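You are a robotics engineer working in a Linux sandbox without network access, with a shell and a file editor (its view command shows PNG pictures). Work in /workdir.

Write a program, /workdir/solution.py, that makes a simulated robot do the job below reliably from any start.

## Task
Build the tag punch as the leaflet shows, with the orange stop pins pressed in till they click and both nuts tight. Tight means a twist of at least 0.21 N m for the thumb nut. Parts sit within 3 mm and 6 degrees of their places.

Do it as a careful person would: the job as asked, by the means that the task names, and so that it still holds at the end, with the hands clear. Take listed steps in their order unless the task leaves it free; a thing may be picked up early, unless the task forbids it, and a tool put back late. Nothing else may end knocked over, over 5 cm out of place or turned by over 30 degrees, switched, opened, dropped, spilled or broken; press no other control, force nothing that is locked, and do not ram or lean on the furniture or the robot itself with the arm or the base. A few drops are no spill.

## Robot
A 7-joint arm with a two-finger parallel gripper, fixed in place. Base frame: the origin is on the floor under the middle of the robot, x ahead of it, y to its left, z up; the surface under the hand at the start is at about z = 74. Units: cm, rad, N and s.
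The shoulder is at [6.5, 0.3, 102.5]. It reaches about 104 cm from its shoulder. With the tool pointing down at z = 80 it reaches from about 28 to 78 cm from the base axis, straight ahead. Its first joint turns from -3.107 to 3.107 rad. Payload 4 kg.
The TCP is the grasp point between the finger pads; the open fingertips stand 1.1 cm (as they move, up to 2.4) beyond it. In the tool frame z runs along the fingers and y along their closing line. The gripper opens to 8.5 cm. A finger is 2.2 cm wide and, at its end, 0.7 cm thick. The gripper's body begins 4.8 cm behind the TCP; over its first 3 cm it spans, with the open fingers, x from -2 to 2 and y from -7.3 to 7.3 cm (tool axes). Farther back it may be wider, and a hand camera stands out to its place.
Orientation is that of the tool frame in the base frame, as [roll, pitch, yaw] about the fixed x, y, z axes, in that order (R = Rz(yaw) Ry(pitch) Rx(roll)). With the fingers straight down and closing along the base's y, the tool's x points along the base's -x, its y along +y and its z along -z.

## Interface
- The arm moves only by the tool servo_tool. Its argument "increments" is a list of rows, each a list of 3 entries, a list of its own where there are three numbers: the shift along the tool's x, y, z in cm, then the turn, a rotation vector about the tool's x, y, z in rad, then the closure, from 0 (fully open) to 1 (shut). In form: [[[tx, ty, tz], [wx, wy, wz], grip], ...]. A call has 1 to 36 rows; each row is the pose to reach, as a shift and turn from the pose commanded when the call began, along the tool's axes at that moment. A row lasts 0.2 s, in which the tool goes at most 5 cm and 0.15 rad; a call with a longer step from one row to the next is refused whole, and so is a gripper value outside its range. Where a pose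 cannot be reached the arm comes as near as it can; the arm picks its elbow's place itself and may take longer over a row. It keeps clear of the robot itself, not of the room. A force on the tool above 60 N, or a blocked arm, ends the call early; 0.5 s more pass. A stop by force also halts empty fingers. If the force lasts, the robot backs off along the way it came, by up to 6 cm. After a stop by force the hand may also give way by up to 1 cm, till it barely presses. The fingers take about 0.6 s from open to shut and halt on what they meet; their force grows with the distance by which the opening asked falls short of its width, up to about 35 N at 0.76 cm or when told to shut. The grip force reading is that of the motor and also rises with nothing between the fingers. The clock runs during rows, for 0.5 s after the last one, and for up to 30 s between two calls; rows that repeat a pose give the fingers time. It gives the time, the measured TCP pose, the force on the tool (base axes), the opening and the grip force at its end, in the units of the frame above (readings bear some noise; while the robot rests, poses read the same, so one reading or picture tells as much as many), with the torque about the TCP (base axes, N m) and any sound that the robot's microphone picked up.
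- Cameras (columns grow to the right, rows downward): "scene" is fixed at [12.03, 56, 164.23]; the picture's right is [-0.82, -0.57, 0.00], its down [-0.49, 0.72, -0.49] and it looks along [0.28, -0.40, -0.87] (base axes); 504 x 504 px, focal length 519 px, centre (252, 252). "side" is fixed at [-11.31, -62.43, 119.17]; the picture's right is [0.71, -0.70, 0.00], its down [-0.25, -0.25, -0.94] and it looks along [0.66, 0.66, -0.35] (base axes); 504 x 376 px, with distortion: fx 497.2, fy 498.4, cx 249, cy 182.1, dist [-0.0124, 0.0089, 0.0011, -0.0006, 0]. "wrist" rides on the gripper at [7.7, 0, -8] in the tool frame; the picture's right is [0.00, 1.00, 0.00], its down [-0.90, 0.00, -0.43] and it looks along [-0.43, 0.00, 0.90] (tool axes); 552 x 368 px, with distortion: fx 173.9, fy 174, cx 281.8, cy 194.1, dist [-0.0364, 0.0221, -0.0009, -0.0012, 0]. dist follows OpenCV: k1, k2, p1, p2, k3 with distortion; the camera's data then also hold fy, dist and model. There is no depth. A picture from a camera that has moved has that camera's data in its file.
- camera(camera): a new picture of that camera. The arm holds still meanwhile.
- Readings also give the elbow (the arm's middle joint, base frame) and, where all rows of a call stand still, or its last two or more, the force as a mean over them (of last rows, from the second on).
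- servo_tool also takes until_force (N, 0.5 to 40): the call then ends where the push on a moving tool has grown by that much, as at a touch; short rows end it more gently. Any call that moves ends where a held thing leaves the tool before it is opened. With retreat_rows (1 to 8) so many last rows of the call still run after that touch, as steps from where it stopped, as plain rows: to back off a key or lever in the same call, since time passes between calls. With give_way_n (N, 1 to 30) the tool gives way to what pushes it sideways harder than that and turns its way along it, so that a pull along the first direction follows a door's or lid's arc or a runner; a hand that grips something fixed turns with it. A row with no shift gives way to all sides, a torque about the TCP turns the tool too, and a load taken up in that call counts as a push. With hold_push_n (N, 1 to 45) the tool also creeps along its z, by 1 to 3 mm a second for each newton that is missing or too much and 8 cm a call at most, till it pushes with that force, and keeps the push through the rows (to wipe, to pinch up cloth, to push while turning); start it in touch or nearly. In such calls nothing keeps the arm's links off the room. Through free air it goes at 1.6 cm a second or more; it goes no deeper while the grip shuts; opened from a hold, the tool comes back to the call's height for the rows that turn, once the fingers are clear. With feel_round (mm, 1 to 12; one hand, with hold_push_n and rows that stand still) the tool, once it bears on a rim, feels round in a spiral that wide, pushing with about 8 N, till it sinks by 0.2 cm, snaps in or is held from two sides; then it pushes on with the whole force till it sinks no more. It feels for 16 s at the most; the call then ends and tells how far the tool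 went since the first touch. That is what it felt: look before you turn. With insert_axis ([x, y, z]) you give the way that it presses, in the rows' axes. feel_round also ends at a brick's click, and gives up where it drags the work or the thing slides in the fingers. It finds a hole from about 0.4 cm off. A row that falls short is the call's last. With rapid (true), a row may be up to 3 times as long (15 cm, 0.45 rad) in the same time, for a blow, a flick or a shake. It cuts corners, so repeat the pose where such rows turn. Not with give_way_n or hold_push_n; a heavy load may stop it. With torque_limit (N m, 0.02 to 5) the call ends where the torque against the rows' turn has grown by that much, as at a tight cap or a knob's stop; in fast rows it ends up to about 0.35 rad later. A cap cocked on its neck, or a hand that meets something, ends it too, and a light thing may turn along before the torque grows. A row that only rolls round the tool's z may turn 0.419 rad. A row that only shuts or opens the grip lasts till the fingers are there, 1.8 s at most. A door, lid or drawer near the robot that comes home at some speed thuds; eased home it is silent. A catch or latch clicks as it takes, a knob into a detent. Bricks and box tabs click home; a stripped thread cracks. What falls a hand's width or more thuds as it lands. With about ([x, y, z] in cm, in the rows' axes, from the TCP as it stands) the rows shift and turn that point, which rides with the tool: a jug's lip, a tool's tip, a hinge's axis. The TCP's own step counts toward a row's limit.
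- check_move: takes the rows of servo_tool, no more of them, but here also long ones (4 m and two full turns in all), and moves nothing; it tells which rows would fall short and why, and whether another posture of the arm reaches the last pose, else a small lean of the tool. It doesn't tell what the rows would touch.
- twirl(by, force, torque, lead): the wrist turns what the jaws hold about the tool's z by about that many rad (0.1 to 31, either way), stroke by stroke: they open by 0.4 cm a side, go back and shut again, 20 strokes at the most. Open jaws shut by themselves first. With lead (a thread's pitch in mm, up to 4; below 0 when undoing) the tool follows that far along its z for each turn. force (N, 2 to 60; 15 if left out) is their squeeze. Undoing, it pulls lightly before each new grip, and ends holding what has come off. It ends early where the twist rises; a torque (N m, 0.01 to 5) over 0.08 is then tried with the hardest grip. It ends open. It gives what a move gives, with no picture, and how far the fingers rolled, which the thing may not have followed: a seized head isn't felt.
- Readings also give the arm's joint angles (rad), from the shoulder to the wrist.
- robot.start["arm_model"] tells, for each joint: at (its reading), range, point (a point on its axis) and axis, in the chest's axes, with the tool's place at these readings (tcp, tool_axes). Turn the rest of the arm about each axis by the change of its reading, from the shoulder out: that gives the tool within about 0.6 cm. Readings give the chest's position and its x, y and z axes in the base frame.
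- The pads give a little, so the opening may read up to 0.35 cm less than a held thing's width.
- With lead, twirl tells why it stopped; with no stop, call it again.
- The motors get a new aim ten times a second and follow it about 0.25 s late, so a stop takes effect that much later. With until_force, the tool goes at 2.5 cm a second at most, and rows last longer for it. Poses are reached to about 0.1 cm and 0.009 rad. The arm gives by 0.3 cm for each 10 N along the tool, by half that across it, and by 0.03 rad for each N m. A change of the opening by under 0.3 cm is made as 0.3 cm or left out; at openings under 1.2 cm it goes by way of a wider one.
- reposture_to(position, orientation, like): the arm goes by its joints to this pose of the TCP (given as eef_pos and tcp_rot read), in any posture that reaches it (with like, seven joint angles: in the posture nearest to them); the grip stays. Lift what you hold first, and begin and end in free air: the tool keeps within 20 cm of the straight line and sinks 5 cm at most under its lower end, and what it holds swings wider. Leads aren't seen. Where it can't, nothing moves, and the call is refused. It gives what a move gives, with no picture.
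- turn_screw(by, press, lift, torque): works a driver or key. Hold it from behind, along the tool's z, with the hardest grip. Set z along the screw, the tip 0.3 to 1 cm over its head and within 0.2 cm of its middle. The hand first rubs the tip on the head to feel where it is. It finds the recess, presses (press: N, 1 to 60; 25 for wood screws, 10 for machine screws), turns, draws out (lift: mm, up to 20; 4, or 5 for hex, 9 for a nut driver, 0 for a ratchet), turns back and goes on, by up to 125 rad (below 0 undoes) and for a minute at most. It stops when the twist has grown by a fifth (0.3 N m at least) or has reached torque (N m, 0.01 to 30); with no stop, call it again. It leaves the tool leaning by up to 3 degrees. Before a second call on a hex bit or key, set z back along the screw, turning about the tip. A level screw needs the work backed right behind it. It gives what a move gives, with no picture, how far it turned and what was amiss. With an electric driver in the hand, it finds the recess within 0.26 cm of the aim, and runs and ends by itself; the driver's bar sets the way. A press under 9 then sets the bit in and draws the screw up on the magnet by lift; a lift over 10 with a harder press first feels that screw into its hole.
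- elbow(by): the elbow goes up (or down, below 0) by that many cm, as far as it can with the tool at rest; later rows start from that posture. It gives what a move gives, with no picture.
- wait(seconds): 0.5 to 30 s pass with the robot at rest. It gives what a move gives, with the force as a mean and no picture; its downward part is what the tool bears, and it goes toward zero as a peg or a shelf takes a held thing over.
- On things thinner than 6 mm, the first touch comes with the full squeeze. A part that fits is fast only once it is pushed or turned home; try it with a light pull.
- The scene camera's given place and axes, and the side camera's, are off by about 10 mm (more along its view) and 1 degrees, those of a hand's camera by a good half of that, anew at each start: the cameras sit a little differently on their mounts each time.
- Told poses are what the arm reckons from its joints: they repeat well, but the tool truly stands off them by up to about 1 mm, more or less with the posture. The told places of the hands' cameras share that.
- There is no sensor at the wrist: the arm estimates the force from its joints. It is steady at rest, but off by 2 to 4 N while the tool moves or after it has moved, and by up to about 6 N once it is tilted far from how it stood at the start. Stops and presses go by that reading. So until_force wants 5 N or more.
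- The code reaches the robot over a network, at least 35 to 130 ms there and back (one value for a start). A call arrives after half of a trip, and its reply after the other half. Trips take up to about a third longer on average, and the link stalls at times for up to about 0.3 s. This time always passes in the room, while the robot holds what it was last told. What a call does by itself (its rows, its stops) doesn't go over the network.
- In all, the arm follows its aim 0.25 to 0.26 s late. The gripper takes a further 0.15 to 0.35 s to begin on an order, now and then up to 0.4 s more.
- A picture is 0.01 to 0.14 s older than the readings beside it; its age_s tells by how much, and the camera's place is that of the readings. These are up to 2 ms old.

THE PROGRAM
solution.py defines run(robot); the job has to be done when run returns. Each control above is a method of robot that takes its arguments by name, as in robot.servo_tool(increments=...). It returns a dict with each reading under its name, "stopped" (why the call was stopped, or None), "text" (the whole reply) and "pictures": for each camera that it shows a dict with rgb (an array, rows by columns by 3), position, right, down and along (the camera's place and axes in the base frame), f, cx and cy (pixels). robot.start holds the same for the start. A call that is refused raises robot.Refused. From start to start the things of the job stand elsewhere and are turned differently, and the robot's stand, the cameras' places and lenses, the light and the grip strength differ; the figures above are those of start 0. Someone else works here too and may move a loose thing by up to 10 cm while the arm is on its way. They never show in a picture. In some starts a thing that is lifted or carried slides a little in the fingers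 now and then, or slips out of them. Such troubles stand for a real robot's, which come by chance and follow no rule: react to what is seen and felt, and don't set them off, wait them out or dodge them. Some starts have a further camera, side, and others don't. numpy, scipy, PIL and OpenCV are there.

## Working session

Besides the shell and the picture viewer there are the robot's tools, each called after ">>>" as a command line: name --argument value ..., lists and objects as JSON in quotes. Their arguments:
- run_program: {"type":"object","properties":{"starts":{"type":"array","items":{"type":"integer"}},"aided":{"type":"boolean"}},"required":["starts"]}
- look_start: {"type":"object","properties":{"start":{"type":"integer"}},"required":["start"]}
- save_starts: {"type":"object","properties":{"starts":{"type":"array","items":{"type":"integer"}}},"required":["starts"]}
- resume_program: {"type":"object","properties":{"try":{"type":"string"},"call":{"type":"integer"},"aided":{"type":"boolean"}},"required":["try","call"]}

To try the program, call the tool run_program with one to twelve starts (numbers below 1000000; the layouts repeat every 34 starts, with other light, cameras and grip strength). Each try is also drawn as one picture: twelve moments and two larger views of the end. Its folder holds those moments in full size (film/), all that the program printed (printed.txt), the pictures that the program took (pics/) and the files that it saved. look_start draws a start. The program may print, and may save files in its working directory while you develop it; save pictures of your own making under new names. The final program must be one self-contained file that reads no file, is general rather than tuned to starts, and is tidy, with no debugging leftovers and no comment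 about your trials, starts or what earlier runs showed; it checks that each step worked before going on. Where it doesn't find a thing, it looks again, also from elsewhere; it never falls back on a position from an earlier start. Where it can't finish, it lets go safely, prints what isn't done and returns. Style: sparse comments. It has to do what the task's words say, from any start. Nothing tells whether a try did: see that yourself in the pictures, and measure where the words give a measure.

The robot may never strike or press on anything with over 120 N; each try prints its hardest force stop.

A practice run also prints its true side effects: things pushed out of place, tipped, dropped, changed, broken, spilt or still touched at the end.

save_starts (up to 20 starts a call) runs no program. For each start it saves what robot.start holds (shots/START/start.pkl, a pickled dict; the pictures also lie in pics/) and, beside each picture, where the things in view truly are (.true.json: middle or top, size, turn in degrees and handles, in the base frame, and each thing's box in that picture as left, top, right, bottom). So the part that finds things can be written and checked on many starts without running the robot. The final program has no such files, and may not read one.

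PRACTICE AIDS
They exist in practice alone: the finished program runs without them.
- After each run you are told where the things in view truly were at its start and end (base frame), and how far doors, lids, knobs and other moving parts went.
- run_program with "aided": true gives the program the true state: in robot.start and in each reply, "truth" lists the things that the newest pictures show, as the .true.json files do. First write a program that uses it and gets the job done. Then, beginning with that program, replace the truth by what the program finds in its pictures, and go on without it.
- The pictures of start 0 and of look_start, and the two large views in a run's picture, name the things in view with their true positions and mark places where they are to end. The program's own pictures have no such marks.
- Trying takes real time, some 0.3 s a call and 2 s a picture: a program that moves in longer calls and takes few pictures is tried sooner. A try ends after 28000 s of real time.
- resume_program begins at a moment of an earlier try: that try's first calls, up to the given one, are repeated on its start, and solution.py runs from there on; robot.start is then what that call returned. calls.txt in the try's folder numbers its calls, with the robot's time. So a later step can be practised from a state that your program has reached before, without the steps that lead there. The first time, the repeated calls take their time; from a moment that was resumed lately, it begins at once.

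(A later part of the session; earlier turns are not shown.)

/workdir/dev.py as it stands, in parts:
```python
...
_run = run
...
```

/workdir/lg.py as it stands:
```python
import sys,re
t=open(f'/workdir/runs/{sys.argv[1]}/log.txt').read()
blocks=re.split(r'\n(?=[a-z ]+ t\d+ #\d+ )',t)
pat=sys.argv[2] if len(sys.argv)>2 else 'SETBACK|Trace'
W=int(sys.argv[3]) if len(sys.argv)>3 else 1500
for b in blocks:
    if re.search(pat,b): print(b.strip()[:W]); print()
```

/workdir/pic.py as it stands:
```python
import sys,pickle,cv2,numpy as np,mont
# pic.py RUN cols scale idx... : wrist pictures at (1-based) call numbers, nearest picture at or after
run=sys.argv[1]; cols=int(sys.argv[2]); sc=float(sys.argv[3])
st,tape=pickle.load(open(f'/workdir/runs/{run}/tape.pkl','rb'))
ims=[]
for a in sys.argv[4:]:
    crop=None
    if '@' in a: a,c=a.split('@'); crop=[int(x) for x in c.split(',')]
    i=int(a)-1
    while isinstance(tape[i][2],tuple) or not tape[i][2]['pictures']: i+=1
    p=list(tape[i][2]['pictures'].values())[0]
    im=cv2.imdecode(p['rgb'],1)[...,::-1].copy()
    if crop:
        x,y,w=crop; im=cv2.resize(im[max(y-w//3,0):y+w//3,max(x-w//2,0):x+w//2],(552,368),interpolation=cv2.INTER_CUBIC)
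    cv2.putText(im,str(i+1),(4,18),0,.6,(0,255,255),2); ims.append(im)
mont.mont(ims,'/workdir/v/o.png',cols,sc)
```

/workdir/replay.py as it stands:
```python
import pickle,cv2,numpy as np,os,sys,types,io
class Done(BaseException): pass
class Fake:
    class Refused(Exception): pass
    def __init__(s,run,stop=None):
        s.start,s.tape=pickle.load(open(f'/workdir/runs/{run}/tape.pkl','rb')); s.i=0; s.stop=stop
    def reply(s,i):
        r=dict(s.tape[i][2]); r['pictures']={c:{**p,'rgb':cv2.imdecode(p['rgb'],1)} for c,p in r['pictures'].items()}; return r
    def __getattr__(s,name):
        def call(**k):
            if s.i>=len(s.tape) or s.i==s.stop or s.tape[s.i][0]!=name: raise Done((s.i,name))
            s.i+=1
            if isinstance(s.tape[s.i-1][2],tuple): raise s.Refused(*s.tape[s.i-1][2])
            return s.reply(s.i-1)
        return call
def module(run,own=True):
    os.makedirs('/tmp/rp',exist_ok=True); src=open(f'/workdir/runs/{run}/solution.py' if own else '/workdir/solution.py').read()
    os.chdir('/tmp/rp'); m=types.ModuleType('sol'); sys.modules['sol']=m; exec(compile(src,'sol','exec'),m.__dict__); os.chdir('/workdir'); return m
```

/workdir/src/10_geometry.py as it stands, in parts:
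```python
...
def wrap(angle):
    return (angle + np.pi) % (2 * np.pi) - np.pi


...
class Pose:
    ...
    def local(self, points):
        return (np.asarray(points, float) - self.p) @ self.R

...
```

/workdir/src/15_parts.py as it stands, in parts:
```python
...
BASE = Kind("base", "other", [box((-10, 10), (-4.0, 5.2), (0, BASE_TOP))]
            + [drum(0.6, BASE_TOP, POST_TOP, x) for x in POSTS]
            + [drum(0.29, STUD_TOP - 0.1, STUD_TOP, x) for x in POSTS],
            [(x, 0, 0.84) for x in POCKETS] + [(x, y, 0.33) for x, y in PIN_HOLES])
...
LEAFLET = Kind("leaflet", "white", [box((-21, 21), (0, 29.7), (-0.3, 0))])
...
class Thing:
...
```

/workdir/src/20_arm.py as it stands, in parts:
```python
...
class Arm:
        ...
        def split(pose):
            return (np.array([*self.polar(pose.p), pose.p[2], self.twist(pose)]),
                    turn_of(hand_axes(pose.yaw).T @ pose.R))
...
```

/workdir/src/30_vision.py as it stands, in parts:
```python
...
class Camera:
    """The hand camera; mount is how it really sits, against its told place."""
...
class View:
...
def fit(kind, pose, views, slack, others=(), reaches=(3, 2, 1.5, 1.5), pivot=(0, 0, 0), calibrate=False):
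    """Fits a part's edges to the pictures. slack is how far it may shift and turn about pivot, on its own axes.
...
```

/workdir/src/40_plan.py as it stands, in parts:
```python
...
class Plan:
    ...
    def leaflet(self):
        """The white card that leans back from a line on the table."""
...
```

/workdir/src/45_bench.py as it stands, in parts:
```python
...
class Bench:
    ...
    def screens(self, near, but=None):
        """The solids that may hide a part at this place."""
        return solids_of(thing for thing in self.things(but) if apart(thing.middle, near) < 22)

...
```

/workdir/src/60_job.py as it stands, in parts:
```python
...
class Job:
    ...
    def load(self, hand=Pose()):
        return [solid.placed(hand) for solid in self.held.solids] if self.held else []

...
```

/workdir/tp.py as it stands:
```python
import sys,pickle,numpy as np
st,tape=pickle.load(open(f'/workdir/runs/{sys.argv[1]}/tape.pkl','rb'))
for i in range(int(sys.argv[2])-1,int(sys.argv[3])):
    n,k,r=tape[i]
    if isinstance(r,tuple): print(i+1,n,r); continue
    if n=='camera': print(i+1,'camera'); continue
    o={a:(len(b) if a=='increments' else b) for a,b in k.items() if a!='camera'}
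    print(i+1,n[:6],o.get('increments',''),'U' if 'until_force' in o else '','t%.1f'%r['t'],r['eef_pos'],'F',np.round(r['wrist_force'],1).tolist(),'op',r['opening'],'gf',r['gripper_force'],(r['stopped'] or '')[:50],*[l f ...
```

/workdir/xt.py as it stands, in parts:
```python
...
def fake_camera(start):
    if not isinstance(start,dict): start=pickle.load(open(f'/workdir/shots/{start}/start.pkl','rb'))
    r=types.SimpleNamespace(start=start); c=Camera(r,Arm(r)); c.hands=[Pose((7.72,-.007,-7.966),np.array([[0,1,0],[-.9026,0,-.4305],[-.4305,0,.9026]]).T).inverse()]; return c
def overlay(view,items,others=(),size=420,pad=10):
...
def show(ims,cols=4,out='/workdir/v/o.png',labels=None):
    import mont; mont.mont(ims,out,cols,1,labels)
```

```bash
cd /workdir; python3 tp.py 021_start7 84 89;  python3 tp.py 021_start14 446 452; python3 tp.py 021_start3 293 299; python3 tp.py 021_start3 363 369;python3 tp.py 021_start3 692 702; python3 lg.py 021_start7 'die button t' 1200 | tail -4
```

```text
84 servo_ 7 U t151.0 [40.57, 62.14, 77.15] F [0.2, 1.2, 0.0] op 2.96 gf 0.0 
85 camera
86 servo_ 1  t152.4 [40.58, 62.12, 77.27] F [0.4, 1.3, -0.4] op 1.6 gf 33.0 
87 servo_ 7  t154.2 [40.6, 62.12, 80.84] F [0.7, 3.4, -2.2] op 0.0 gf 27.0 stopped in row 7: the held thing left the tool; th
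88 wait   t155.7 [40.6, 62.12, 80.82] F [-0.5, 3.0, -1.4] op 0.0 gf 26.3 
89 servo_ 5 U t157.2 [40.6, 62.11, 82.38] F [0.8, 1.6, -0.2] op 0.0 gf 26.7 
446 servo_ 5 U t625.2 [71.27, 24.77, 77.59] F [0.7, -2.6, -0.1] op 3.72 gf 0.0 
447 camera
448 servo_ 1  t626.7 [71.26, 24.76, 77.61] F [0.7, -2.7, 0.5] op 2.4 gf 45.0 
449 servo_ 7  t628.7 [71.28, 24.78, 81.61] F [-1.4, -1.8, -2.3] op 2.4 gf 45.0 
450 servo_ 14  t629.3 [71.29, 24.79, 81.62] F [-1.2, -1.4, -2.6] op 0.0 gf 32.4 stopped in row 1: the held thing left the tool; th
451 wait   t630.9 [71.29, 24.79, 81.62] F [-1.0, -1.6, -2.6] op 0.0 gf 31.4 
452 servo_ 5 U t632.5 [71.27, 24.82, 83.1] F [-1.2, -2.0, -2.8] op 0.0 gf 32.3 
293 servo_ 9 U t410.4 [31.68, 79.5, 77.08] F [-1.4, -1.3, 0.9] op 4.17 gf 0.1 
294 camera
295 servo_ 1  t411.6 [31.66, 79.53, 77.16] F [-0.5, -1.0, 0.3] op 2.61 gf 13.9 
296 servo_ 7  t413.6 [31.62, 79.52, 81.18] F [-0.4, -0.1, 1.3] op 2.61 gf 14.3 
297 servo_ 18  t415.1 [31.66, 79.47, 90.72] F [-0.3, -1.3, -0.7] op 2.37 gf 0.0 stopped in row 6: the held thing left the tool; th
298 wait   t416.7 [31.64, 79.45, 90.7] F [-1.1, -2.2, -1.7] op 2.37 gf 0.0 
299 servo_ 8  t418.8 [30.16, 74.69, 107.97] F [-0.7, 1.1, -1.2] op 2.37 gf 0.1 
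363 servo_ 9 U t537.0 [31.5, 79.71, 77.09] F [-1.2, -0.2, -1.1] op 4.17 gf 0.2 
364 camera
365 servo_ 1  t539.0 [31.51, 79.75, 77.15] F [-1.8, -0.6, 1.1] op 2.61 gf 13.4 
366 servo_ 7  t541.1 [31.51, 79.77, 81.15] F [-1.6, 1.4, -0.8] op 2.61 gf 13.3 
367 servo_ 17  t543.3 [31.89, 75.86, 90.76] F [-0.5, 1.3, -0.3] op 2.19 gf 0.2 stopped in row 7: the held thing left the tool; th heard: thud
368 wait   t544.9 [31.89, 75.85, 90.74] F [-0.3, 1.2, -0.8] op 2.19 gf 0.0 
369 servo_ 8  t547.2 [30.44, 71.57, 107.96] F [-0.4, -1.1, 1.2] op 2.19 gf 0.1 
692 servo_ 4  t1029.9 [45.31, 43.58, 86.43] F [8.4, 2.3, -0.3] op 3.99 gf 41.3 
693 servo_ 3  t1031.0 [45.31, 43.52, 86.7] F [9.4, 2.4, -4.8] op 3.99 gf 40.7 
694 servo_ 2  t1032.0 [45.31, 43.51, 86.78] F [6.0, 3.2, -3.9] op 3.99 gf 40.7 
695 servo_ 5  t1033.5 [45.36, 43.5, 86.45] F [5.8, 3.0, -1.3] op 3.99 gf 40.2 
696 servo_ 3  t1034.7 [45.37, 43.45, 86.63] F [7.8, 3.6, -6.6] op 3.99 gf 40.1 
697 servo_ 2  t1035.6 [45.32, 43.56, 86.73] F [6.8, -1.2, -4.6] op 3.99 gf 41.3 
698 servo_ 4  t1037.0 [45.31, 43.56, 86.34] F [6.2, -1.6, -0.6] op 3.99 gf 41.1 
699 servo_ 3  t1038.3 [45.06, 43.61, 86.8] F [0.5, -2.7, 1.1] op 2.97 gf 0.0 stopped in row 3: the held thing left the tool; th
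700 servo_ 5 U t1039.9 [45.07, 43.58, 88.29] F [-1.5, 0.0, -1.0] op 0.0 gf 33.0 
701 servo_ 2  t1040.8 [45.12, 43.62, 90.2] F [-0.2, 0.7, -0.9] op 0.0 gf 32.4 
702 servo_ 9  t1044.0 [45.15, 43.57, 107.94] F [-1.4, -1.4, 0.2] op 0.0 gf 32.8 
   pin block 0.94 0.14;   die plate 0.99 0.66;   stripper plate 1.00;   punch plate 0.87 0.18;   head plate 0.99 0.38;   die button 0.79 0.41;   stop pin 0.93 0.91 0.30;   spacer collar 0.90 0.86 0.42;   rubber spring 0.92 0.84 0.43;   hole punch 0.99 0.98 0.94 0.31;   washer 0.87 0.83 0.50;   thumb nut 0.90 0.84;clutter 1484
at [40.6 62.1 74. ] lean 0.0 along 0.0 gap 0.70 twist -0.0 [0.87 [0.01 0.01 0.  ]] [0.77 [-0.01  0.    0.  ]] [0.64 [-0.01 -0.01  0.  ]] open 1.56 held [-0.05  0.    0.01]
  spin 2.88 twist 1.3 hold[0.48 [-0.02 -0.02 -0.  ] [-0.003  0.015  0.   ]] base[0.93 [-0.    0.01] -0.001] base[0.97 [-0.02  0.02] 0.001] (-0.2 -0.7 -0.6 F4)(1.1 -0.3 0.1 F5)(-0.4 -0.5 -2.8 F0)->1.75 F[3. 2. 1.] seen[0.57 [-0.    0.02  0.01]]
```

```bash
cd /workdir; python3 pic.py 021_start14 3 0.8 447@282,200,240 478@282,200,300 481@282,200,240 ; cp v/o.png v/a.png;  python3 pic.py 021_start3 3 0.8 294@282,200,240 364@282,200,240 433@282,200,240 ; python3 -c "
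import cv2,numpy as np
cv2.imwrite('/workdir/v/o.png',np.vstack([cv2.imread('/workdir/v/a.png'),cv2.imread('/workdir/v/o.png')]))"; python3 lg.py 021_start14 'washer t' 900 | sed -n '13,22p'
```

```text
washer t706 #497 base [0.72, 0.92, 0.39, 0.38, 0.28, 0.23, 0.41, 0.35, 0.41, 0.35] [59.138  7.049 73.961] -1.58
   pin block 0.93;   washer 0.48 0.47;   thumb nut 1.00 0.90;clutter 964

  SETBACK #518 no washer lies where the fingers can take it []

washer t737 #518 base [0.73, 0.92, 0.38, 0.38, 0.53, 0.45, 0.25, 0.24, 0.35, 0.39] [59.146  7.039 73.969] -1.58
   pin block 0.93;   washer 0.51 0.43;   thumb nut 0.98 0.90;clutter 934

  SETBACK #539 no washer lies where the fingers can take it []
```

View /workdir/v/o.png

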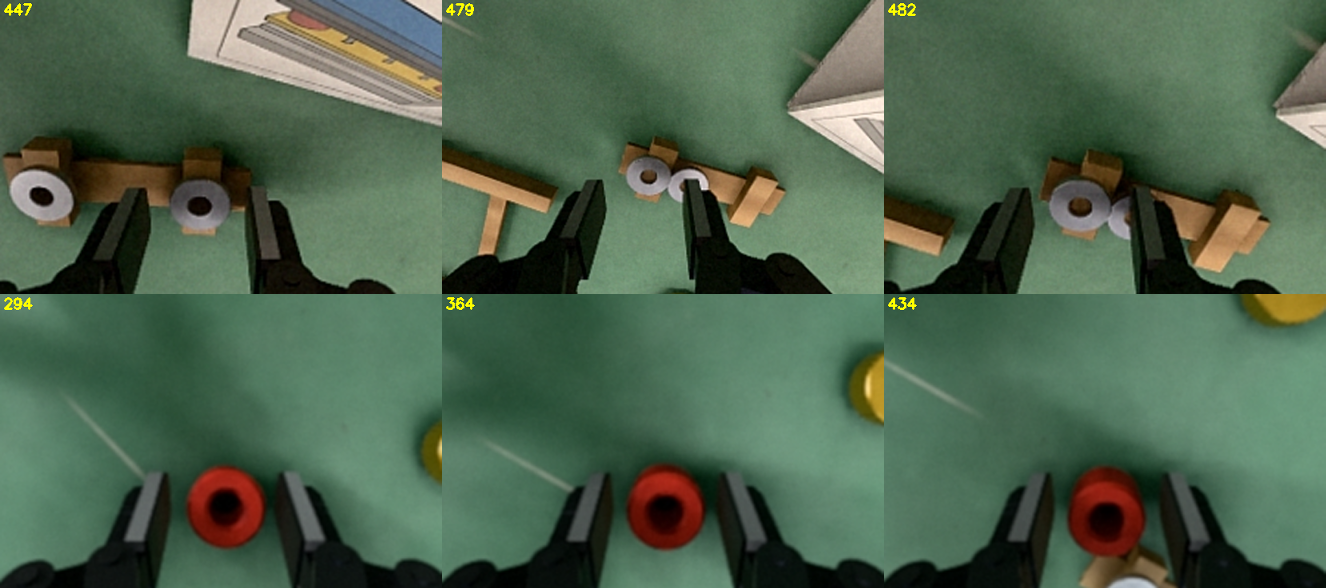

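```bash
cd /workdir; python3 tp.py 021_start1 142 178 | cut -c1-110; python3 tp.py 021_start12 118 139 | cut -c1-110; python3 lg.py 021_start12 'stop pin t' | tail -3 | cut -c1-300
```

```text
142 camera
143 servo_ 3  t223.3 [40.57, 38.46, 80.21] F [-0.6, 0.1, 1.9] op 1.37 gf 31.4 
144 servo_ 8  t225.5 [40.57, 38.47, 79.67] F [-1.5, -1.3, 12.5] op 1.37 gf 30.6 
145 servo_ 1  t226.4 [40.57, 38.47, 79.67] F [1.0, 0.6, 3.9] op 1.37 gf 31.1 
146 servo_ 1  t227.9 [40.56, 38.42, 79.6] F [-0.9, 0.3, 1.7] op 2.15 gf 0.0 
147 servo_ 4  t229.3 [40.55, 38.38, 82.14] F [-2.0, 0.9, 0.9] op 2.15 gf 0.0 
148 servo_ 1  t230.2 [40.48, 38.41, 83.13] F [-1.9, 1.1, 0.0] op 2.15 gf 0.1 
149 servo_ 1  t231.5 [40.49, 38.39, 83.11] F [-1.8, 1.1, 0.0] op 0.0 gf 25.2 
150 servo_ 1  t232.3 [40.46, 38.44, 81.92] F [-1.9, 1.0, 1.2] op 0.0 gf 24.6 
151 servo_ 2  t233.3 [40.43, 38.44, 81.2] F [-0.6, 1.0, 1.7] op 0.0 gf 25.6 
152 servo_ 3  t234.6 [40.48, 38.44, 81.03] F [-0.7, 0.6, 4.9] op 0.0 gf 25.1 
153 servo_ 3  t235.8 [40.52, 38.51, 81.03] F [-1.1, -0.4, 10.0] op 0.0 gf 21.0 
154 servo_ 3  t237.0 [40.53, 38.52, 80.98] F [-1.7, -1.5, 14.3] op 0.0 gf 21.1 
155 servo_ 3  t238.3 [40.53, 38.52, 80.95] F [-2.5, -1.5, 18.0] op 0.0 gf 20.9 
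156 servo_ 3  t239.5 [40.55, 38.54, 80.91] F [-3.4, -2.9, 23.3] op 0.0 gf 21.2 
157 servo_ 3  t240.7 [40.56, 38.55, 80.9] F [-4.7, -4.3, 29.2] op 0.0 gf 20.9 
158 servo_ 3  t242.0 [40.57, 38.56, 80.89] F [-5.6, -5.4, 34.6] op 0.0 gf 21.0 
159 servo_ 3  t243.2 [40.56, 38.6, 80.88] F [-6.0, -6.3, 39.4] op 0.0 gf 21.5 
160 servo_ 3  t244.4 [40.59, 38.63, 80.85] F [-6.7, -6.2, 44.5] op 0.0 gf 20.8 
161 servo_ 3  t245.7 [40.6, 38.65, 80.84] F [-8.0, -7.6, 49.5] op 0.0 gf 21.1 
162 servo_ 3  t246.9 [40.59, 38.66, 80.84] F [-8.8, -8.6, 53.2] op 0.0 gf 20.9 
163 servo_ 10  t249.5 [40.46, 38.42, 82.38] F [-0.9, 1.1, 1.0] op 0.0 gf 25.6 
164 camera
165 servo_ 5 U t251.3 [40.49, 38.49, 83.9] F [-0.8, 0.1, 0.8] op 0.0 gf 24.7 
166 servo_ 4  t252.9 [40.49, 38.45, 90.13] F [-1.2, 1.4, 0.6] op 0.0 gf 25.3 
167 servo_ 1  t253.8 [40.44, 38.43, 91.06] F [-0.6, -0.1, 0.2] op 0.0 gf 25.1 
168 servo_ 1  t254.6 [40.45, 38.44, 91.04] F [-0.8, -0.2, 0.2] op 0.0 gf 25.3 
169 servo_ 8  t256.9 [40.45, 38.38, 81.84] F [-1.7, 0.1, 0.6] op 0.0 gf 25.4 
170 servo_ 2  t257.9 [40.46, 38.47, 81.2] F [0.1, 0.2, 0.3] op 0.0 gf 25.6 
171 servo_ 3  t259.1 [40.43, 38.44, 80.85] F [-0.6, 0.3, 1.5] op 0.0 gf 25.3 
172 servo_ 3  t260.4 [40.46, 38.48, 80.84] F [-1.3, 0.0, 5.2] op 0.0 gf 20.7 
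173 servo_ 3  t261.6 [40.5, 38.49, 80.86] F [-1.6, 0.4, 10.1] op 0.0 gf 21.2 
174 servo_ 3  t262.8 [40.52, 38.49, 80.86] F [-2.6, -0.8, 15.0] op 0.0 gf 20.7 
175 servo_ 3  t264.0 [40.53, 38.5, 80.86] F [-4.0, -2.1, 20.3] op 0.0 gf 21.4 
176 servo_ 3  t265.3 [40.55, 38.52, 80.85] F [-4.9, -3.3, 25.6] op 0.0 gf 21.1 
177 servo_ 3  t266.5 [40.43, 38.46, 80.38] F [-5.4, -4.4, 23.5] op 0.0 gf 20.8  heard: snap
178 servo_ 7  t268.5 [40.42, 38.4, 82.43] F [-0.9, 0.4, 0.2] op 0.0 gf 24.8 
118 camera
119 servo_ 3  t194.5 [37.39, 35.2, 80.19] F [0.1, 0.1, 1.2] op 1.4 gf 33.8 
120 servo_ 7  t196.5 [37.39, 35.28, 79.72] F [-1.3, -2.2, 11.7] op 1.4 gf 33.7 
121 servo_ 1  t197.3 [37.39, 35.28, 79.72] F [0.3, -0.6, 4.3] op 1.4 gf 33.9 
122 servo_ 1  t198.6 [37.38, 35.28, 79.71] F [0.3, 0.4, 1.1] op 2.16 gf 0.0 
123 servo_ 4  t200.1 [37.41, 35.31, 82.25] F [0.7, -0.2, 1.3] op 2.16 gf 0.1 
124 servo_ 1  t201.0 [37.37, 35.27, 83.21] F [0.3, 0.0, 1.1] op 2.16 gf 0.0 
125 servo_ 1  t202.2 [37.39, 35.28, 83.2] F [0.2, -0.4, -0.1] op 0.0 gf 27.1 
126 servo_ 1  t203.1 [37.28, 35.39, 81.92] F [0.3, -0.6, 1.1] op 0.0 gf 26.8 
127 servo_ 2  t204.1 [37.35, 35.28, 81.25] F [0.8, -1.0, 0.5] op 0.0 gf 27.1 
128 servo_ 3  t205.3 [37.4, 35.32, 81.03] F [0.3, -1.6, 3.1] op 0.0 gf 23.6 
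129 servo_ 3  t206.6 [37.42, 35.36, 81.02] F [0.3, -2.6, 8.7] op 0.0 gf 24.0 
130 servo_ 3  t207.8 [37.43, 35.36, 80.93] F [-0.2, -2.6, 12.8] op 0.0 gf 23.4 
131 servo_ 3  t209.1 [37.47, 35.41, 80.89] F [-1.1, -3.6, 17.7] op 0.0 gf 27.7 
132 servo_ 3  t210.3 [37.49, 35.43, 80.88] F [-1.8, -4.6, 21.7] op 0.0 gf 27.1 
133 servo_ 3  t211.5 [37.49, 35.41, 80.81] F [-3.1, -6.1, 28.2] op 0.0 gf 24.7 
134 servo_ 3  t212.7 [37.51, 35.42, 80.8] F [-3.3, -5.9, 33.2] op 0.0 gf 23.4 
135 servo_ 3  t214.0 [37.53, 35.43, 80.78] F [-4.1, -6.9, 37.0] op 0.0 gf 24.2 
136 servo_ 3  t215.2 [37.53, 35.46, 80.77] F [-5.3, -8.2, 43.0] op 0.0 gf 23.8 
137 servo_ 3  t216.4 [37.5, 35.47, 80.74] F [-6.5, -9.7, 48.9] op 0.0 gf 24.7 
138 servo_ 9  t218.9 [37.31, 35.33, 82.49] F [0.9, -0.3, 0.3] op 0.0 gf 27.3 
139 camera
stop pin t241 #156 at [53.6 35.9 77.6] lean 0.0 along 0.0 gap 0.70 twist -0.1 [0.69 [ 0.12 -0.06 -0.  ]] [0.80 [-0.01  0.02  0.  ]] [0.64 [ 0.01 -0.01  0.  ]] open 1.4 held [-0.07  0.    0.04]
  spin 4.71 twist 1.5 hold[0.93 [-0.07  0.03  0.  ] [ 0.004  0.04  -0.   ]] base[0.87 [-0.01  0.02] -0.001] base[0.87 [ 0.   -0.02] 0.000] (-0.7 0.4 -2.0 F12)(0.57 F1)(0.56 F9)(0.49 F15)(0.46 F18)(0.39 F25)(0.30 F30){#187 heard: snap stops so far: 1, the hardest at 60 N} (-0.07 F30)seen[0.92 [-0.01 
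```

```bash
cd /workdir; cat xt.py; cat t14.py; cat truth.py
```

```text
import glob,pickle,sys,types
for _f in sorted(glob.glob('/workdir/src/[1-8]*.py')): exec(compile(open(_f).read(),_f,'exec'))
sys.path.insert(0,'/workdir')
note=print
def snap(*a): pass
np.set_printoptions(precision=3,suppress=True,linewidth=170)
def extra(L):
    return [l[:200] for l in L['text'].split('\n') if l.split(':')[0] not in ('t','eef_pos','tcp_rot','wrist_force','ft_torque','opening','gripper_force','joint angles','elbow','chest position','chest axes') and not l.startswith('joints allow')]
def fake_camera(start):
    if not isinstance(start,dict): start=pickle.load(open(f'/workdir/shots/{start}/start.pkl','rb'))
    r=types.SimpleNamespace(start=start); c=Camera(r,Arm(r)); c.hands=[Pose((7.72,-.007,-7.966),np.array([[0,1,0],[-.9026,0,-.4305],[-.4305,0,.9026]]).T).inverse()]; return c
def overlay(view,items,others=(),size=420,pad=10):
    U=[view.project(view.edges(k,p,others)[0]) for k,p in items]; u=np.vstack(U)
    if not len(u): return np.zeros((50,50,3),np.uint8)
    lo=np.clip(u.min(0)-pad,0,None).astype(int); hi=np.minimum(u.max(0)+pad,[552,368]).astype(int)
    S=min(12,size/max(hi-lo))
    im=np.clip(255*(view.image[lo[1]:hi[1],lo[0]:hi[0],::-1]/255)**.8,0,255).astype(np.uint8)
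    im=cv2.resize(im,None,fx=S,fy=S,interpolation=cv2.INTER_CUBIC)
    for w in (u-lo+.5)*S: cv2.circle(im,(int(w[0]),int(w[1])),1,(255,0,255),-1)
    return im
def show(ims,cols=4,out='/workdir/v/o.png',labels=None):
    import mont; mont.mont(ims,out,cols,1,labels)
from replay import *
run=sys.argv[1]; m=module(run); f=Fake(run); ev=[]
P=lambda p:(p.p.copy(),p.R.copy())
J={}
init=m.Job.__init__
def i2(s,r): init(s,r); J['j']=s
m.Job.__init__=i2
def state():
    j=J['j']; return dict(n=f.i,mount=P(j.camera.mount),base=P(j.bench.base.pose),held=j.held and P(j.held.pose),opening=j.arm.opening,fitted=[(t.kind.name,P(t.pose)) for t in j.bench.fitted],hand=P(j.arm.pose),F=j.arm.force)
m.snap=lambda v,k,p,o: ev.append(dict(state(),tag='snap',view=v.n,kind=k.name,pose=P(p)))
def note(*a,**k):
    if str(a[0]).startswith(('(','base[','  spin','->')): ev.append(dict(state(),tag=a[0]))
m.note=note
lk=m._look
def l2(s,*a):
    v=lk(s,*a); v.n=f.i; return v
m.Camera.look=l2
try: m._run(f)
except Done as e: print('done',e)
pickle.dump(ev,open(f'v/ev_{run}.pkl','wb'))
import json,glob
def load(s):
    out=[]
    for f in sorted(glob.glob(f'/workdir/shots/{s}/pics/*.true.json')):
        for t in json.load(open(f))['things']:
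            if not any(o['name']==t['name'] and o['centre']==t['centre'] for o in out): out.append(t)
    return out
```

```bash
cd /workdir; cat > rp.py <<'E'
# replay a run with its own code; record every base fit & hold fit with inputs
from replay import *
import sys
run=sys.argv[1]; m=module(run); f=Fake(run); ev=[]
P=lambda p:(p.p.copy(),p.R.copy())
J={}
init=m.Job.__init__
def i2(s,r): init(s,r); J['j']=s
m.Job.__init__=i2
def state():
    j=J['j']; b=j.bench
    return dict(n=f.i,mount=P(j.camera.mount),to_hand=P(j.camera.to_hand),base=b.base and P(b.base.pose),leaflet=b.leaflet and P(b.leaflet.pose),outline=b.outline,clutter=b.clutter,held=j.held and (j.held.kind.name,P(j.held.pose)),opening=j.arm.opening,fitted=[(t.kind.name,P(t.pose)) for t in b.fitted],loose=[(t.kind.name,P(t.pose)) for t in b.loose],hand=P(j.arm.pose),F=j.arm.force)
m.snap=lambda *a:None
m.note=lambda *a,**k:None
lk=m._look
def l2(s,*a):
    v=lk(s,*a); v.n=f.i; ev.append(dict(state(),load=bool(a and len(a[0])))); return v
m.Camera.look=l2
f.stop=int(sys.argv[2]) if len(sys.argv)>2 else None
try: m._run(f)
except Done as e: print('done',e)
pickle.dump({e['n']:e for e in ev},open(f'v/st_{run}.pkl','wb'))
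E
cat >> xt.py <<'E'
import replay as _rp
_cache={}
def KIND(name): return next(v for v in globals().values() if isinstance(v,Kind) and v.name==name)
def load_run(run):
    if run not in _cache: _cache[run]=(_rp.Fake(run),pickle.load(open(f'/workdir/v/st_{run}.pkl','rb')))
    return _cache[run]
def moment(run,n,camera=None):
    """view, bench, held as they were when picture n (1-based call) was taken"""
    f,st=load_run(run); e=st[n]
    if camera is None: camera=fake_camera(f.start); camera.hands=[Pose(*e['to_hand'])]; camera.mount=Pose(*e['mount'])
    held=e['held'] and Thing(KIND(e['held'][0]),Pose(*e['held'][1]))
    v=View(f.reply(n-1)['pictures']['wrist'],camera,e['opening'],held.solids if held else ()); v.n=n
    b=Bench(); b.outline=e['outline']; b.clutter=e['clutter']
    if e['base']: b.base=Thing(BASE,Pose(*e['base'])); b.leaflet=Thing(LEAFLET,Pose(*e['leaflet']))
    b.fitted=[Thing(KIND(k),Pose(*p)) for k,p in e['fitted']]; b.loose=[Thing(KIND(k),Pose(*p)) for k,p in e['loose']]
    return v,b,held
E
time (for s in 1 3 5 7; do python3 rp.py 021_start$s; done & for s in 9 11 14; do python3 rp.py 021_start$s; done; python3 rp.py 021_start12 630; wait)
```

```text
The tag punch is built.
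Setback: the stop pin did not click.
Setback: the rubber spring is not where it was seen.
Setback: the thumb nut did not go in.
Setback: the thumb nut did not go in.
Setback: the thumb nut did not go in.
Setback: the thumb nut did not go in.
Setback: the thumb nut did not go in.
Not done: thumb nut
Setback: the stop pin is not to be seen in its place.
Setback: no stop pin lies where the fingers can take it.
Setback: no stop pin lies where the fingers can take it.
Setback: no stop pin lies where the fingers can take it.
Setback: no stop pin lies where the fingers can take it.
Setback: no stop pin lies where the fingers can take it.
Not done: stop pin, die plate, spacer collar, spacer collar, stripper plate, rubber spring, rubber spring, punch plate, hole punch, hole punch, hole punch, head plate, washer, washer, thumb nut, thumb nut
Setback: the arm stopped on its way.
Setback: the rubber spring is not to be seen in its place.
Setback: the arm stopped on its way.
Setback: the rubber spring is not to be seen in its place.
Setback: the fingers met something on the way to the head plate.
Setback: the head plate did not go in.
Setback: the head plate did not go in.
Setback: the head plate slipped out of the fingers.
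Setback: no head plate lies where the fingers can take it.
Not done: head plate, washer, washer, thumb nut, thumb nut
Setback: the washer slipped out of the fingers.
Setback: no washer lies where the fingers can take it.
Setback: no washer lies where the fingers can take it.
Setback: no washer lies where the fingers can take it.
Setback: no washer lies where the fingers can take it.
Setback: no washer lies where the fingers can take it.
Not done: washer, thumb nut, thumb nut
The tag punch is built.
Setback: the stop pin did not click.
Setback: the head plate did not go in.
done (630, 'twirl')
Setback: the die button slipped out of the fingers.
Setback: the thumb nut did not go in.
Setback: the thumb nut slipped out of the fingers.
Setback: no thumb nut lies where the fingers can take it.
Setback: no thumb nut lies where the fingers can take it.
Setback: no thumb nut lies where the fingers can take it.
Not done: thumb nut
real	7m20.400s
user	13m5.047s
sys	0m10.038s
```

```bash
cd /workdir
cat > t20.py <<'E'
from xt import *
ims=[]
for s in (1,3,5,7,9,12,14):
    run=f'021_start{s}'; f,st=load_run(run)
    ns=[n for n,e in st.items() if e['held'] and e['held'][0]=='head plate' and e['hand'][0][2]<100]
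    n=ns[0]; v,b,held=moment(run,n)
    others=b.screens(b.base.middle,b.base)+v.load
    pose,sup=fit(BASE,b.base.pose,[v],[.2,.2,.003,1e-4,1e-4,.02],others)
    print(s,n,sup,b.base.pose.local(pose.p),wrap(pose.yaw-b.base.pose.yaw))
    ims.append(overlay(v,[(BASE,b.base.pose)],others,size=640,pad=25))
show(ims[:6],2)
E
python3 t20.py
```

```text
1 473 0.73 [ 0.004  0.063 -0.   ] 0.008409524265925228
3 589 0.6590909090909091 [ 0.007 -0.264 -0.   ] 0.033814427860313856
5 441 0.7181818181818181 [-0.003  0.091 -0.   ] 0.004152639290960991
7 471 0.7068965517241379 [0.056 0.043 0.   ] 0.006220960012715437
9 415 0.6976744186046512 [-0.028  0.105 -0.   ] -0.0057265513998494555
12 450 0.7211538461538461 [-0.004 -0.118  0.   ] -0.01816217262000519
14 427 0.7964601769911505 [ 0.02  -0.008 -0.   ] 0.00024937892119503147
```

View /workdir/v/o.png

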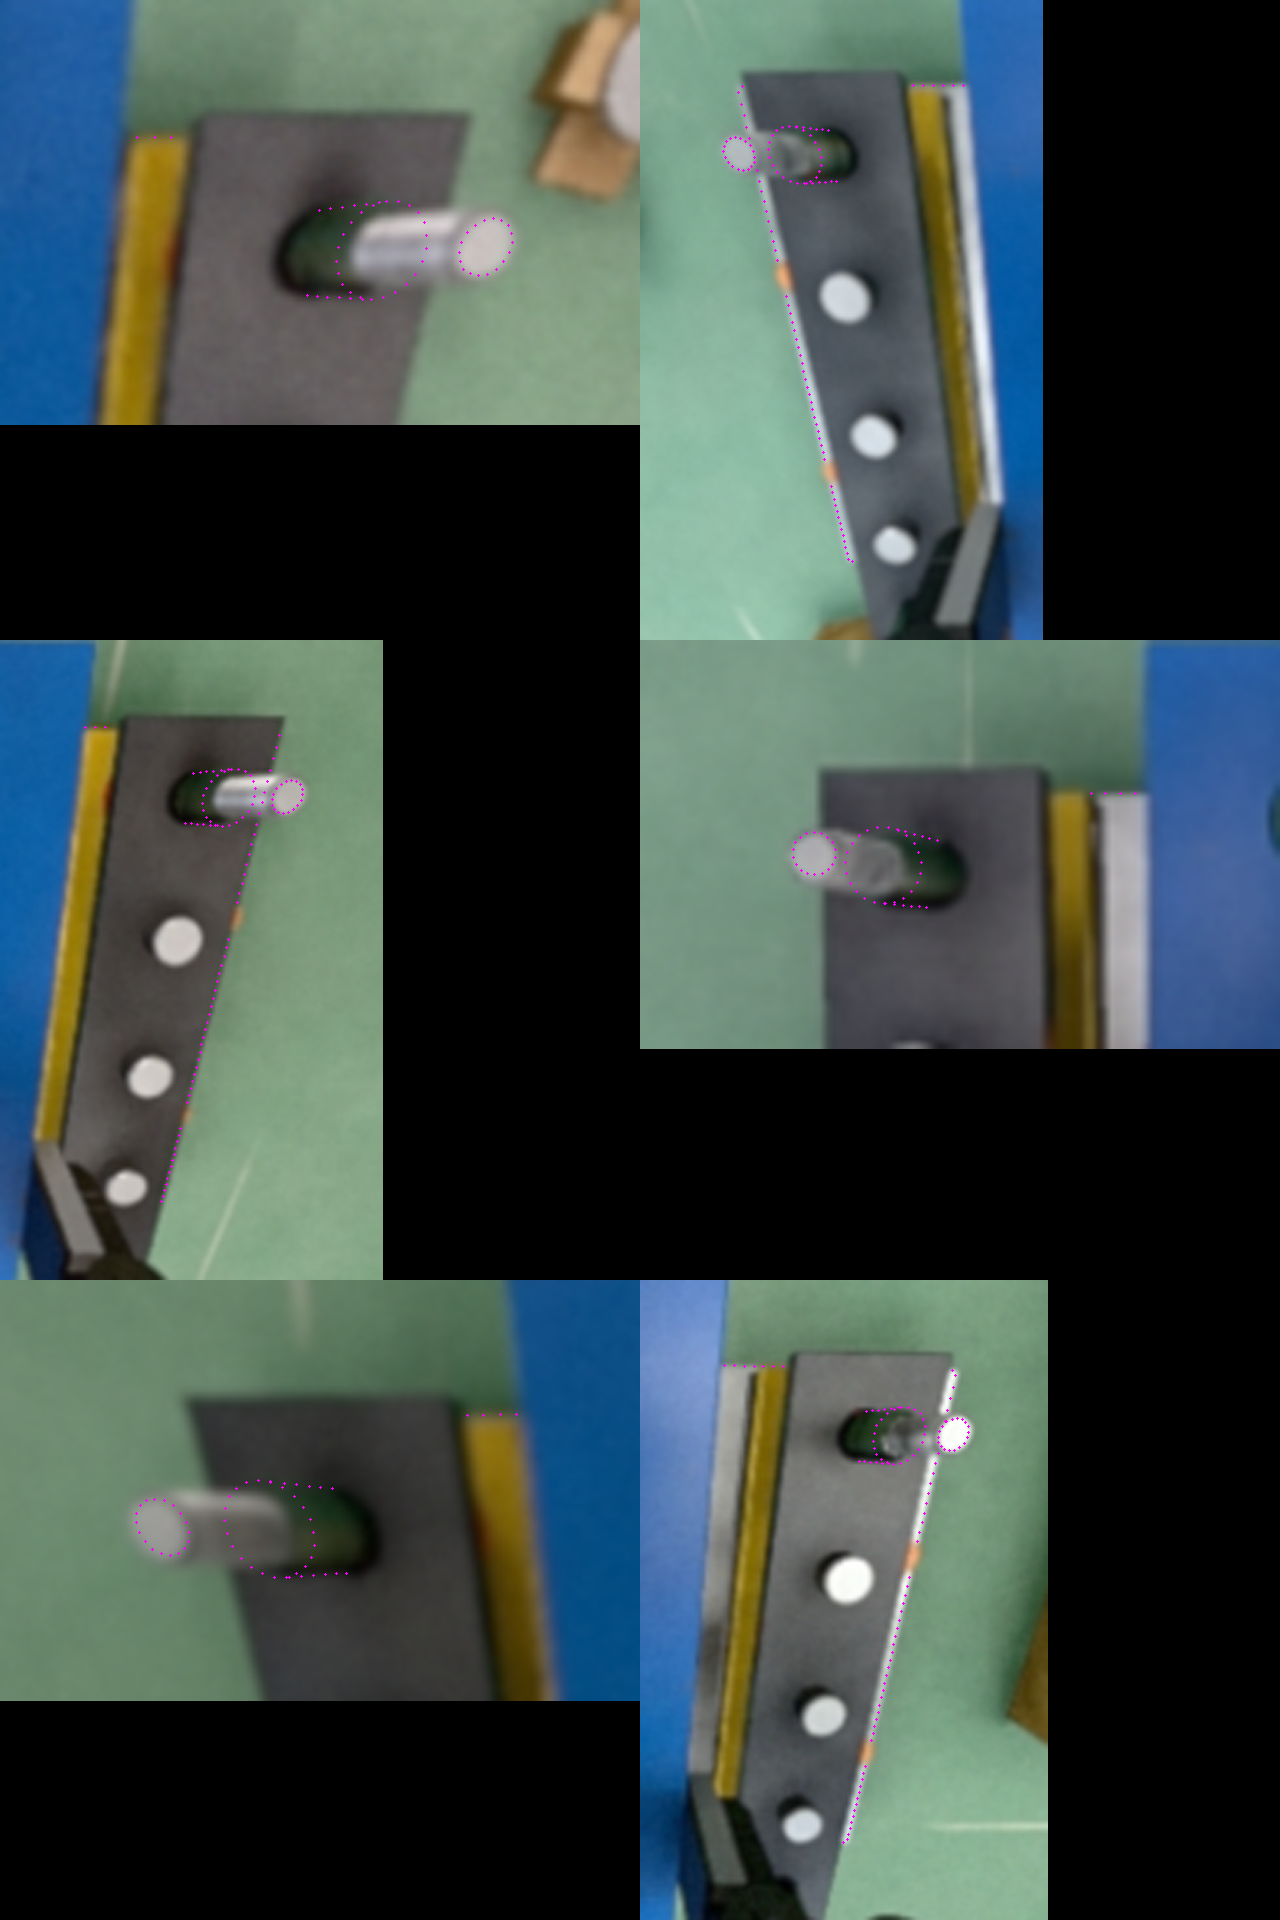

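```bash
cd /workdir; cat > t21.py <<'E'
import pickle,numpy as np,sys
for s in (1,5,9,12):
    st,tape=pickle.load(open(f'runs/021_start{s}/tape.pkl','rb')); c=0
    for i,(n,k,r) in enumerate(tape):
        if n=='twirl' and c<9:
            c+=1
            if tape[i-1][0]!='twirl': p=tape[i-1][2]; print(s,'pre ',np.round(p['joint angles'],2).tolist(),p['eef_pos'],np.round(p['tcp_rot'],2).tolist())
            print(s,i+1,np.round(r['joint angles'],2).tolist(),r['eef_pos'],np.round(r['tcp_rot'],2).tolist(),'op',r['opening'],r['fingers rolled'],'F',np.round(r['wrist_force']).tolist(),'t%.0f'%r['t'])
            if s==12 and c in(4,7): print([l for l in r['text'].split('\n')[11:]])
print(st['arm_model']['range'])
E
python3 t21.py
```

```text
1 pre  [1.15, 0.62, 0.11, 1.57, -0.08, 0.96, -0.22] [29.54, 44.19, 87.71] [-3.14, 0.0, 0.78]
1 557 [1.43, 0.67, 0.58, 1.59, -0.42, 1.02, -2.51] [29.57, 44.09, 87.53] [3.13, 0.0, -1.79] op 4.48 12.008 F [-1.0, 1.0, 1.0] t858
1 558 [1.32, 0.64, 0.4, 1.58, -0.3, 0.98, -2.05] [29.57, 44.15, 87.42] [3.13, 0.01, -1.24] op 4.44 12.008 F [-0.0, 1.0, 0.0] t917
1 559 [1.23, 0.62, 0.26, 1.6, -0.2, 0.94, -1.58] [29.46, 44.12, 87.16] [-3.13, 0.01, -0.67] op 4.44 12.008 F [-2.0, 1.0, 0.0] t976
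1 560 [1.29, 0.63, 0.34, 1.61, -0.26, 0.93, -2.02] [29.53, 44.06, 87.03] [-3.13, 0.02, -1.17] op 4.44 10.507 F [-2.0, 0.0, 0.0] t1032
5 pre  [1.44, 0.65, 0.04, 1.51, -0.04, 0.99, -0.52] [14.11, 50.94, 87.87] [-3.14, 0.0, 0.86]
5 534 [1.71, 0.67, 0.5, 1.54, -0.36, 1.01, -2.83] [14.05, 50.86, 87.65] [3.14, 0.01, -1.71] op 4.49 12.008 F [-0.0, 0.0, -2.0] t799
5 535 [1.62, 0.65, 0.33, 1.54, -0.22, 0.97, -2.38] [14.04, 50.81, 87.51] [-3.13, 0.0, -1.15] op 4.49 12.008 F [-0.0, 0.0, -1.0] t857
5 536 [1.54, 0.64, 0.18, 1.55, -0.1, 0.94, -1.92] [14.06, 50.78, 87.34] [-3.11, -0.01, -0.59] op 4.45 12.008 F [-0.0, 0.0, -2.0] t914
5 537 [1.17, 0.69, -0.43, 1.53, 0.35, 0.98, 0.0] [14.01, 50.83, 87.27] [3.12, -0.01, 1.7] op 4.45 1.658 F [0.0, -1.0, -1.0] t939
5 pre  [0.95, 0.55, -0.25, 1.73, 0.17, 0.89, -0.4] [25.93, 40.79, 87.8] [3.14, -0.0, 0.87]
5 567 [1.44, 0.56, 0.5, 1.74, -0.34, 0.93, -2.51] [25.93, 40.66, 87.7] [3.13, -0.0, -1.71] op 4.49 12.008 F [-0.0, -1.0, -1.0] t1024
5 568 [1.41, 0.57, 0.46, 1.74, -0.32, 0.93, -1.96] [25.96, 40.77, 87.46] [3.12, 0.0, -1.14] op 4.49 12.008 F [-0.0, -0.0, -2.0] t1084
5 569 [1.31, 0.56, 0.31, 1.73, -0.23, 0.92, -1.47] [26.0, 40.71, 87.22] [3.12, 0.01, -0.57] op 4.45 12.008 F [-1.0, 0.0, -1.0] t1144
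5 570 [1.29, 0.55, 0.27, 1.73, -0.2, 0.9, -0.62] [25.97, 40.74, 87.22] [3.14, 0.02, 0.31] op 4.45 2.112 F [-0.0, 0.0, -0.0] t1170
9 pre  [0.96, 0.59, -0.02, 1.62, 0.02, 0.94, -0.06] [33.19, 40.32, 87.79] [3.14, 0.0, 0.94]
9 496 [1.28, 0.62, 0.48, 1.64, -0.34, 0.97, -2.32] [33.21, 40.33, 87.61] [3.14, 0.0, -1.65] op 4.44 12.008 F [1.0, -0.0, 1.0] t732
9 497 [1.24, 0.62, 0.43, 1.63, -0.32, 0.96, -1.79] [33.17, 40.4, 87.27] [3.13, 0.01, -1.09] op 4.44 12.008 F [1.0, 0.0, -0.0] t792
9 498 [1.14, 0.61, 0.27, 1.64, -0.2, 0.92, -1.32] [33.19, 40.33, 86.91] [-3.14, 0.01, -0.53] op 4.44 12.008 F [-0.0, 0.0, -0.0] t852
9 499 [1.31, 0.64, 0.54, 1.65, -0.39, 0.96, -2.21] [33.19, 40.3, 86.86] [3.14, 0.01, -1.58] op 4.44 1.518 F [-1.0, 0.0, 1.0] t868
9 pre  [1.25, 0.65, -0.05, 1.5, 0.04, 0.99, -0.37] [20.74, 49.59, 87.78] [-3.14, 0.0, 0.94]
9 529 [1.56, 0.68, 0.46, 1.52, -0.34, 1.02, -2.65] [20.66, 49.6, 87.44] [3.14, 0.0, -1.65] op 4.48 12.008 F [-1.0, 1.0, 0.0] t954
9 530 [1.46, 0.66, 0.3, 1.53, -0.22, 0.97, -2.19] [20.66, 49.58, 87.22] [-3.14, 0.01, -1.09] op 4.44 12.008 F [-1.0, 0.0, 1.0] t1013
9 531 [1.37, 0.65, 0.15, 1.53, -0.11, 0.95, -1.71] [20.6, 49.63, 86.92] [-3.13, 0.0, -0.52] op 4.44 12.008 F [0.0, 0.0, 1.0] t1072
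9 532 [1.18, 0.66, -0.18, 1.53, 0.15, 0.94, -0.68] [20.66, 49.59, 86.87] [-3.14, -0.02, 0.72] op 4.44 1.78 F [-0.0, 0.0, 2.0] t1096
12 pre  [0.78, 0.66, -0.21, 1.51, 0.16, 0.99, 1.05] [37.36, 40.65, 87.71] [3.14, 0.0, 2.09]
12 597 [1.05, 0.65, 0.25, 1.52, -0.19, 1.0, -1.24] [37.5, 40.57, 87.54] [3.14, 0.01, -0.49] op 4.47 12.008 F [-1.0, -1.0, 1.0] t909
12 598 [0.91, 0.65, 0.01, 1.52, -0.02, 0.97, -0.8] [37.46, 40.56, 87.28] [-3.13, 0.01, 0.08] op 4.47 12.008 F [1.0, 0.0, 2.0] t970
12 599 [1.3, 0.71, 0.66, 1.55, -0.49, 1.04, -3.0] [37.46, 40.55, 87.02] [3.14, 0.0, -2.5] op 4.52 12.008 F [1.0, 0.0, 2.0] t1019
12 600 [1.03, 0.65, 0.21, 1.54, -0.17, 0.96, -1.18] [37.54, 40.51, 86.85] [-3.13, 0.01, -0.41] op 4.39 5.009 F [0.0, -1.0, 1.0] t1060
['chest axes: [[1.0, 0.0, 0.0], [0.0, 1.0, 0.0], [0.0, 0.0, 1.0]]', 'stops so far: 1, the hardest at 60 N', 'fingers rolled: 5.009', 'strokes: 4', 'stopped: the twist at the wrist rose to the torque asked for']
12 pre  [0.62, 0.4, -0.45, 2.02, 0.24, 0.77, 0.86] [26.36, 29.72, 87.84] [-3.14, 0.0, 2.08]
12 630 [1.38, 0.39, 0.53, 2.05, -0.27, 0.77, -1.18] [26.33, 29.68, 87.61] [3.14, -0.0, -0.5] op 4.47 12.008 F [1.0, -2.0, 1.0] t1150
12 631 [1.3, 0.38, 0.41, 2.06, -0.19, 0.74, -0.7] [26.34, 29.67, 87.29] [3.13, -0.02, 0.08] op 4.47 12.008 F [0.0, -1.0, 1.0] t1214
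12 632 [1.9, 1.07, 1.74, 2.08, -1.05, 1.45, -2.52] [26.33, 29.69, 87.25] [-3.12, 0.01, -2.71] op 4.47 7.33 F [0.0, -1.0, 0.0] t1282
['chest axes: [[1.0, 0.0, 0.0], [0.0, 1.0, 0.0], [0.0, 0.0, 1.0]]', 'stops so far: 1, the hardest at 60 N', 'fingers rolled: 7.33', 'strokes: 7']
12 633 [1.9, 1.07, 1.74, 2.08, -1.05, 1.45, -2.52] [26.35, 29.66, 87.25] [-3.12, 0.01, -2.71] op 2.96 0.0 F [0.0, -2.0, 0.0] t1285
12 634 [1.9, 1.07, 1.74, 2.08, -1.05, 1.45, -2.52] [26.35, 29.66, 87.25] [-3.12, 0.01, -2.71] op 2.96 0.0 F [1.0, -2.0, 0.0] t1287
[[-3.05433, 3.05433], [-2.19911, 2.19911], [-3.05433, 3.05433], [0.03491, 2.53073], [-3.05433, 3.05433], [-2.04204, 2.04204], [-3.05433, 3.05433]]
```

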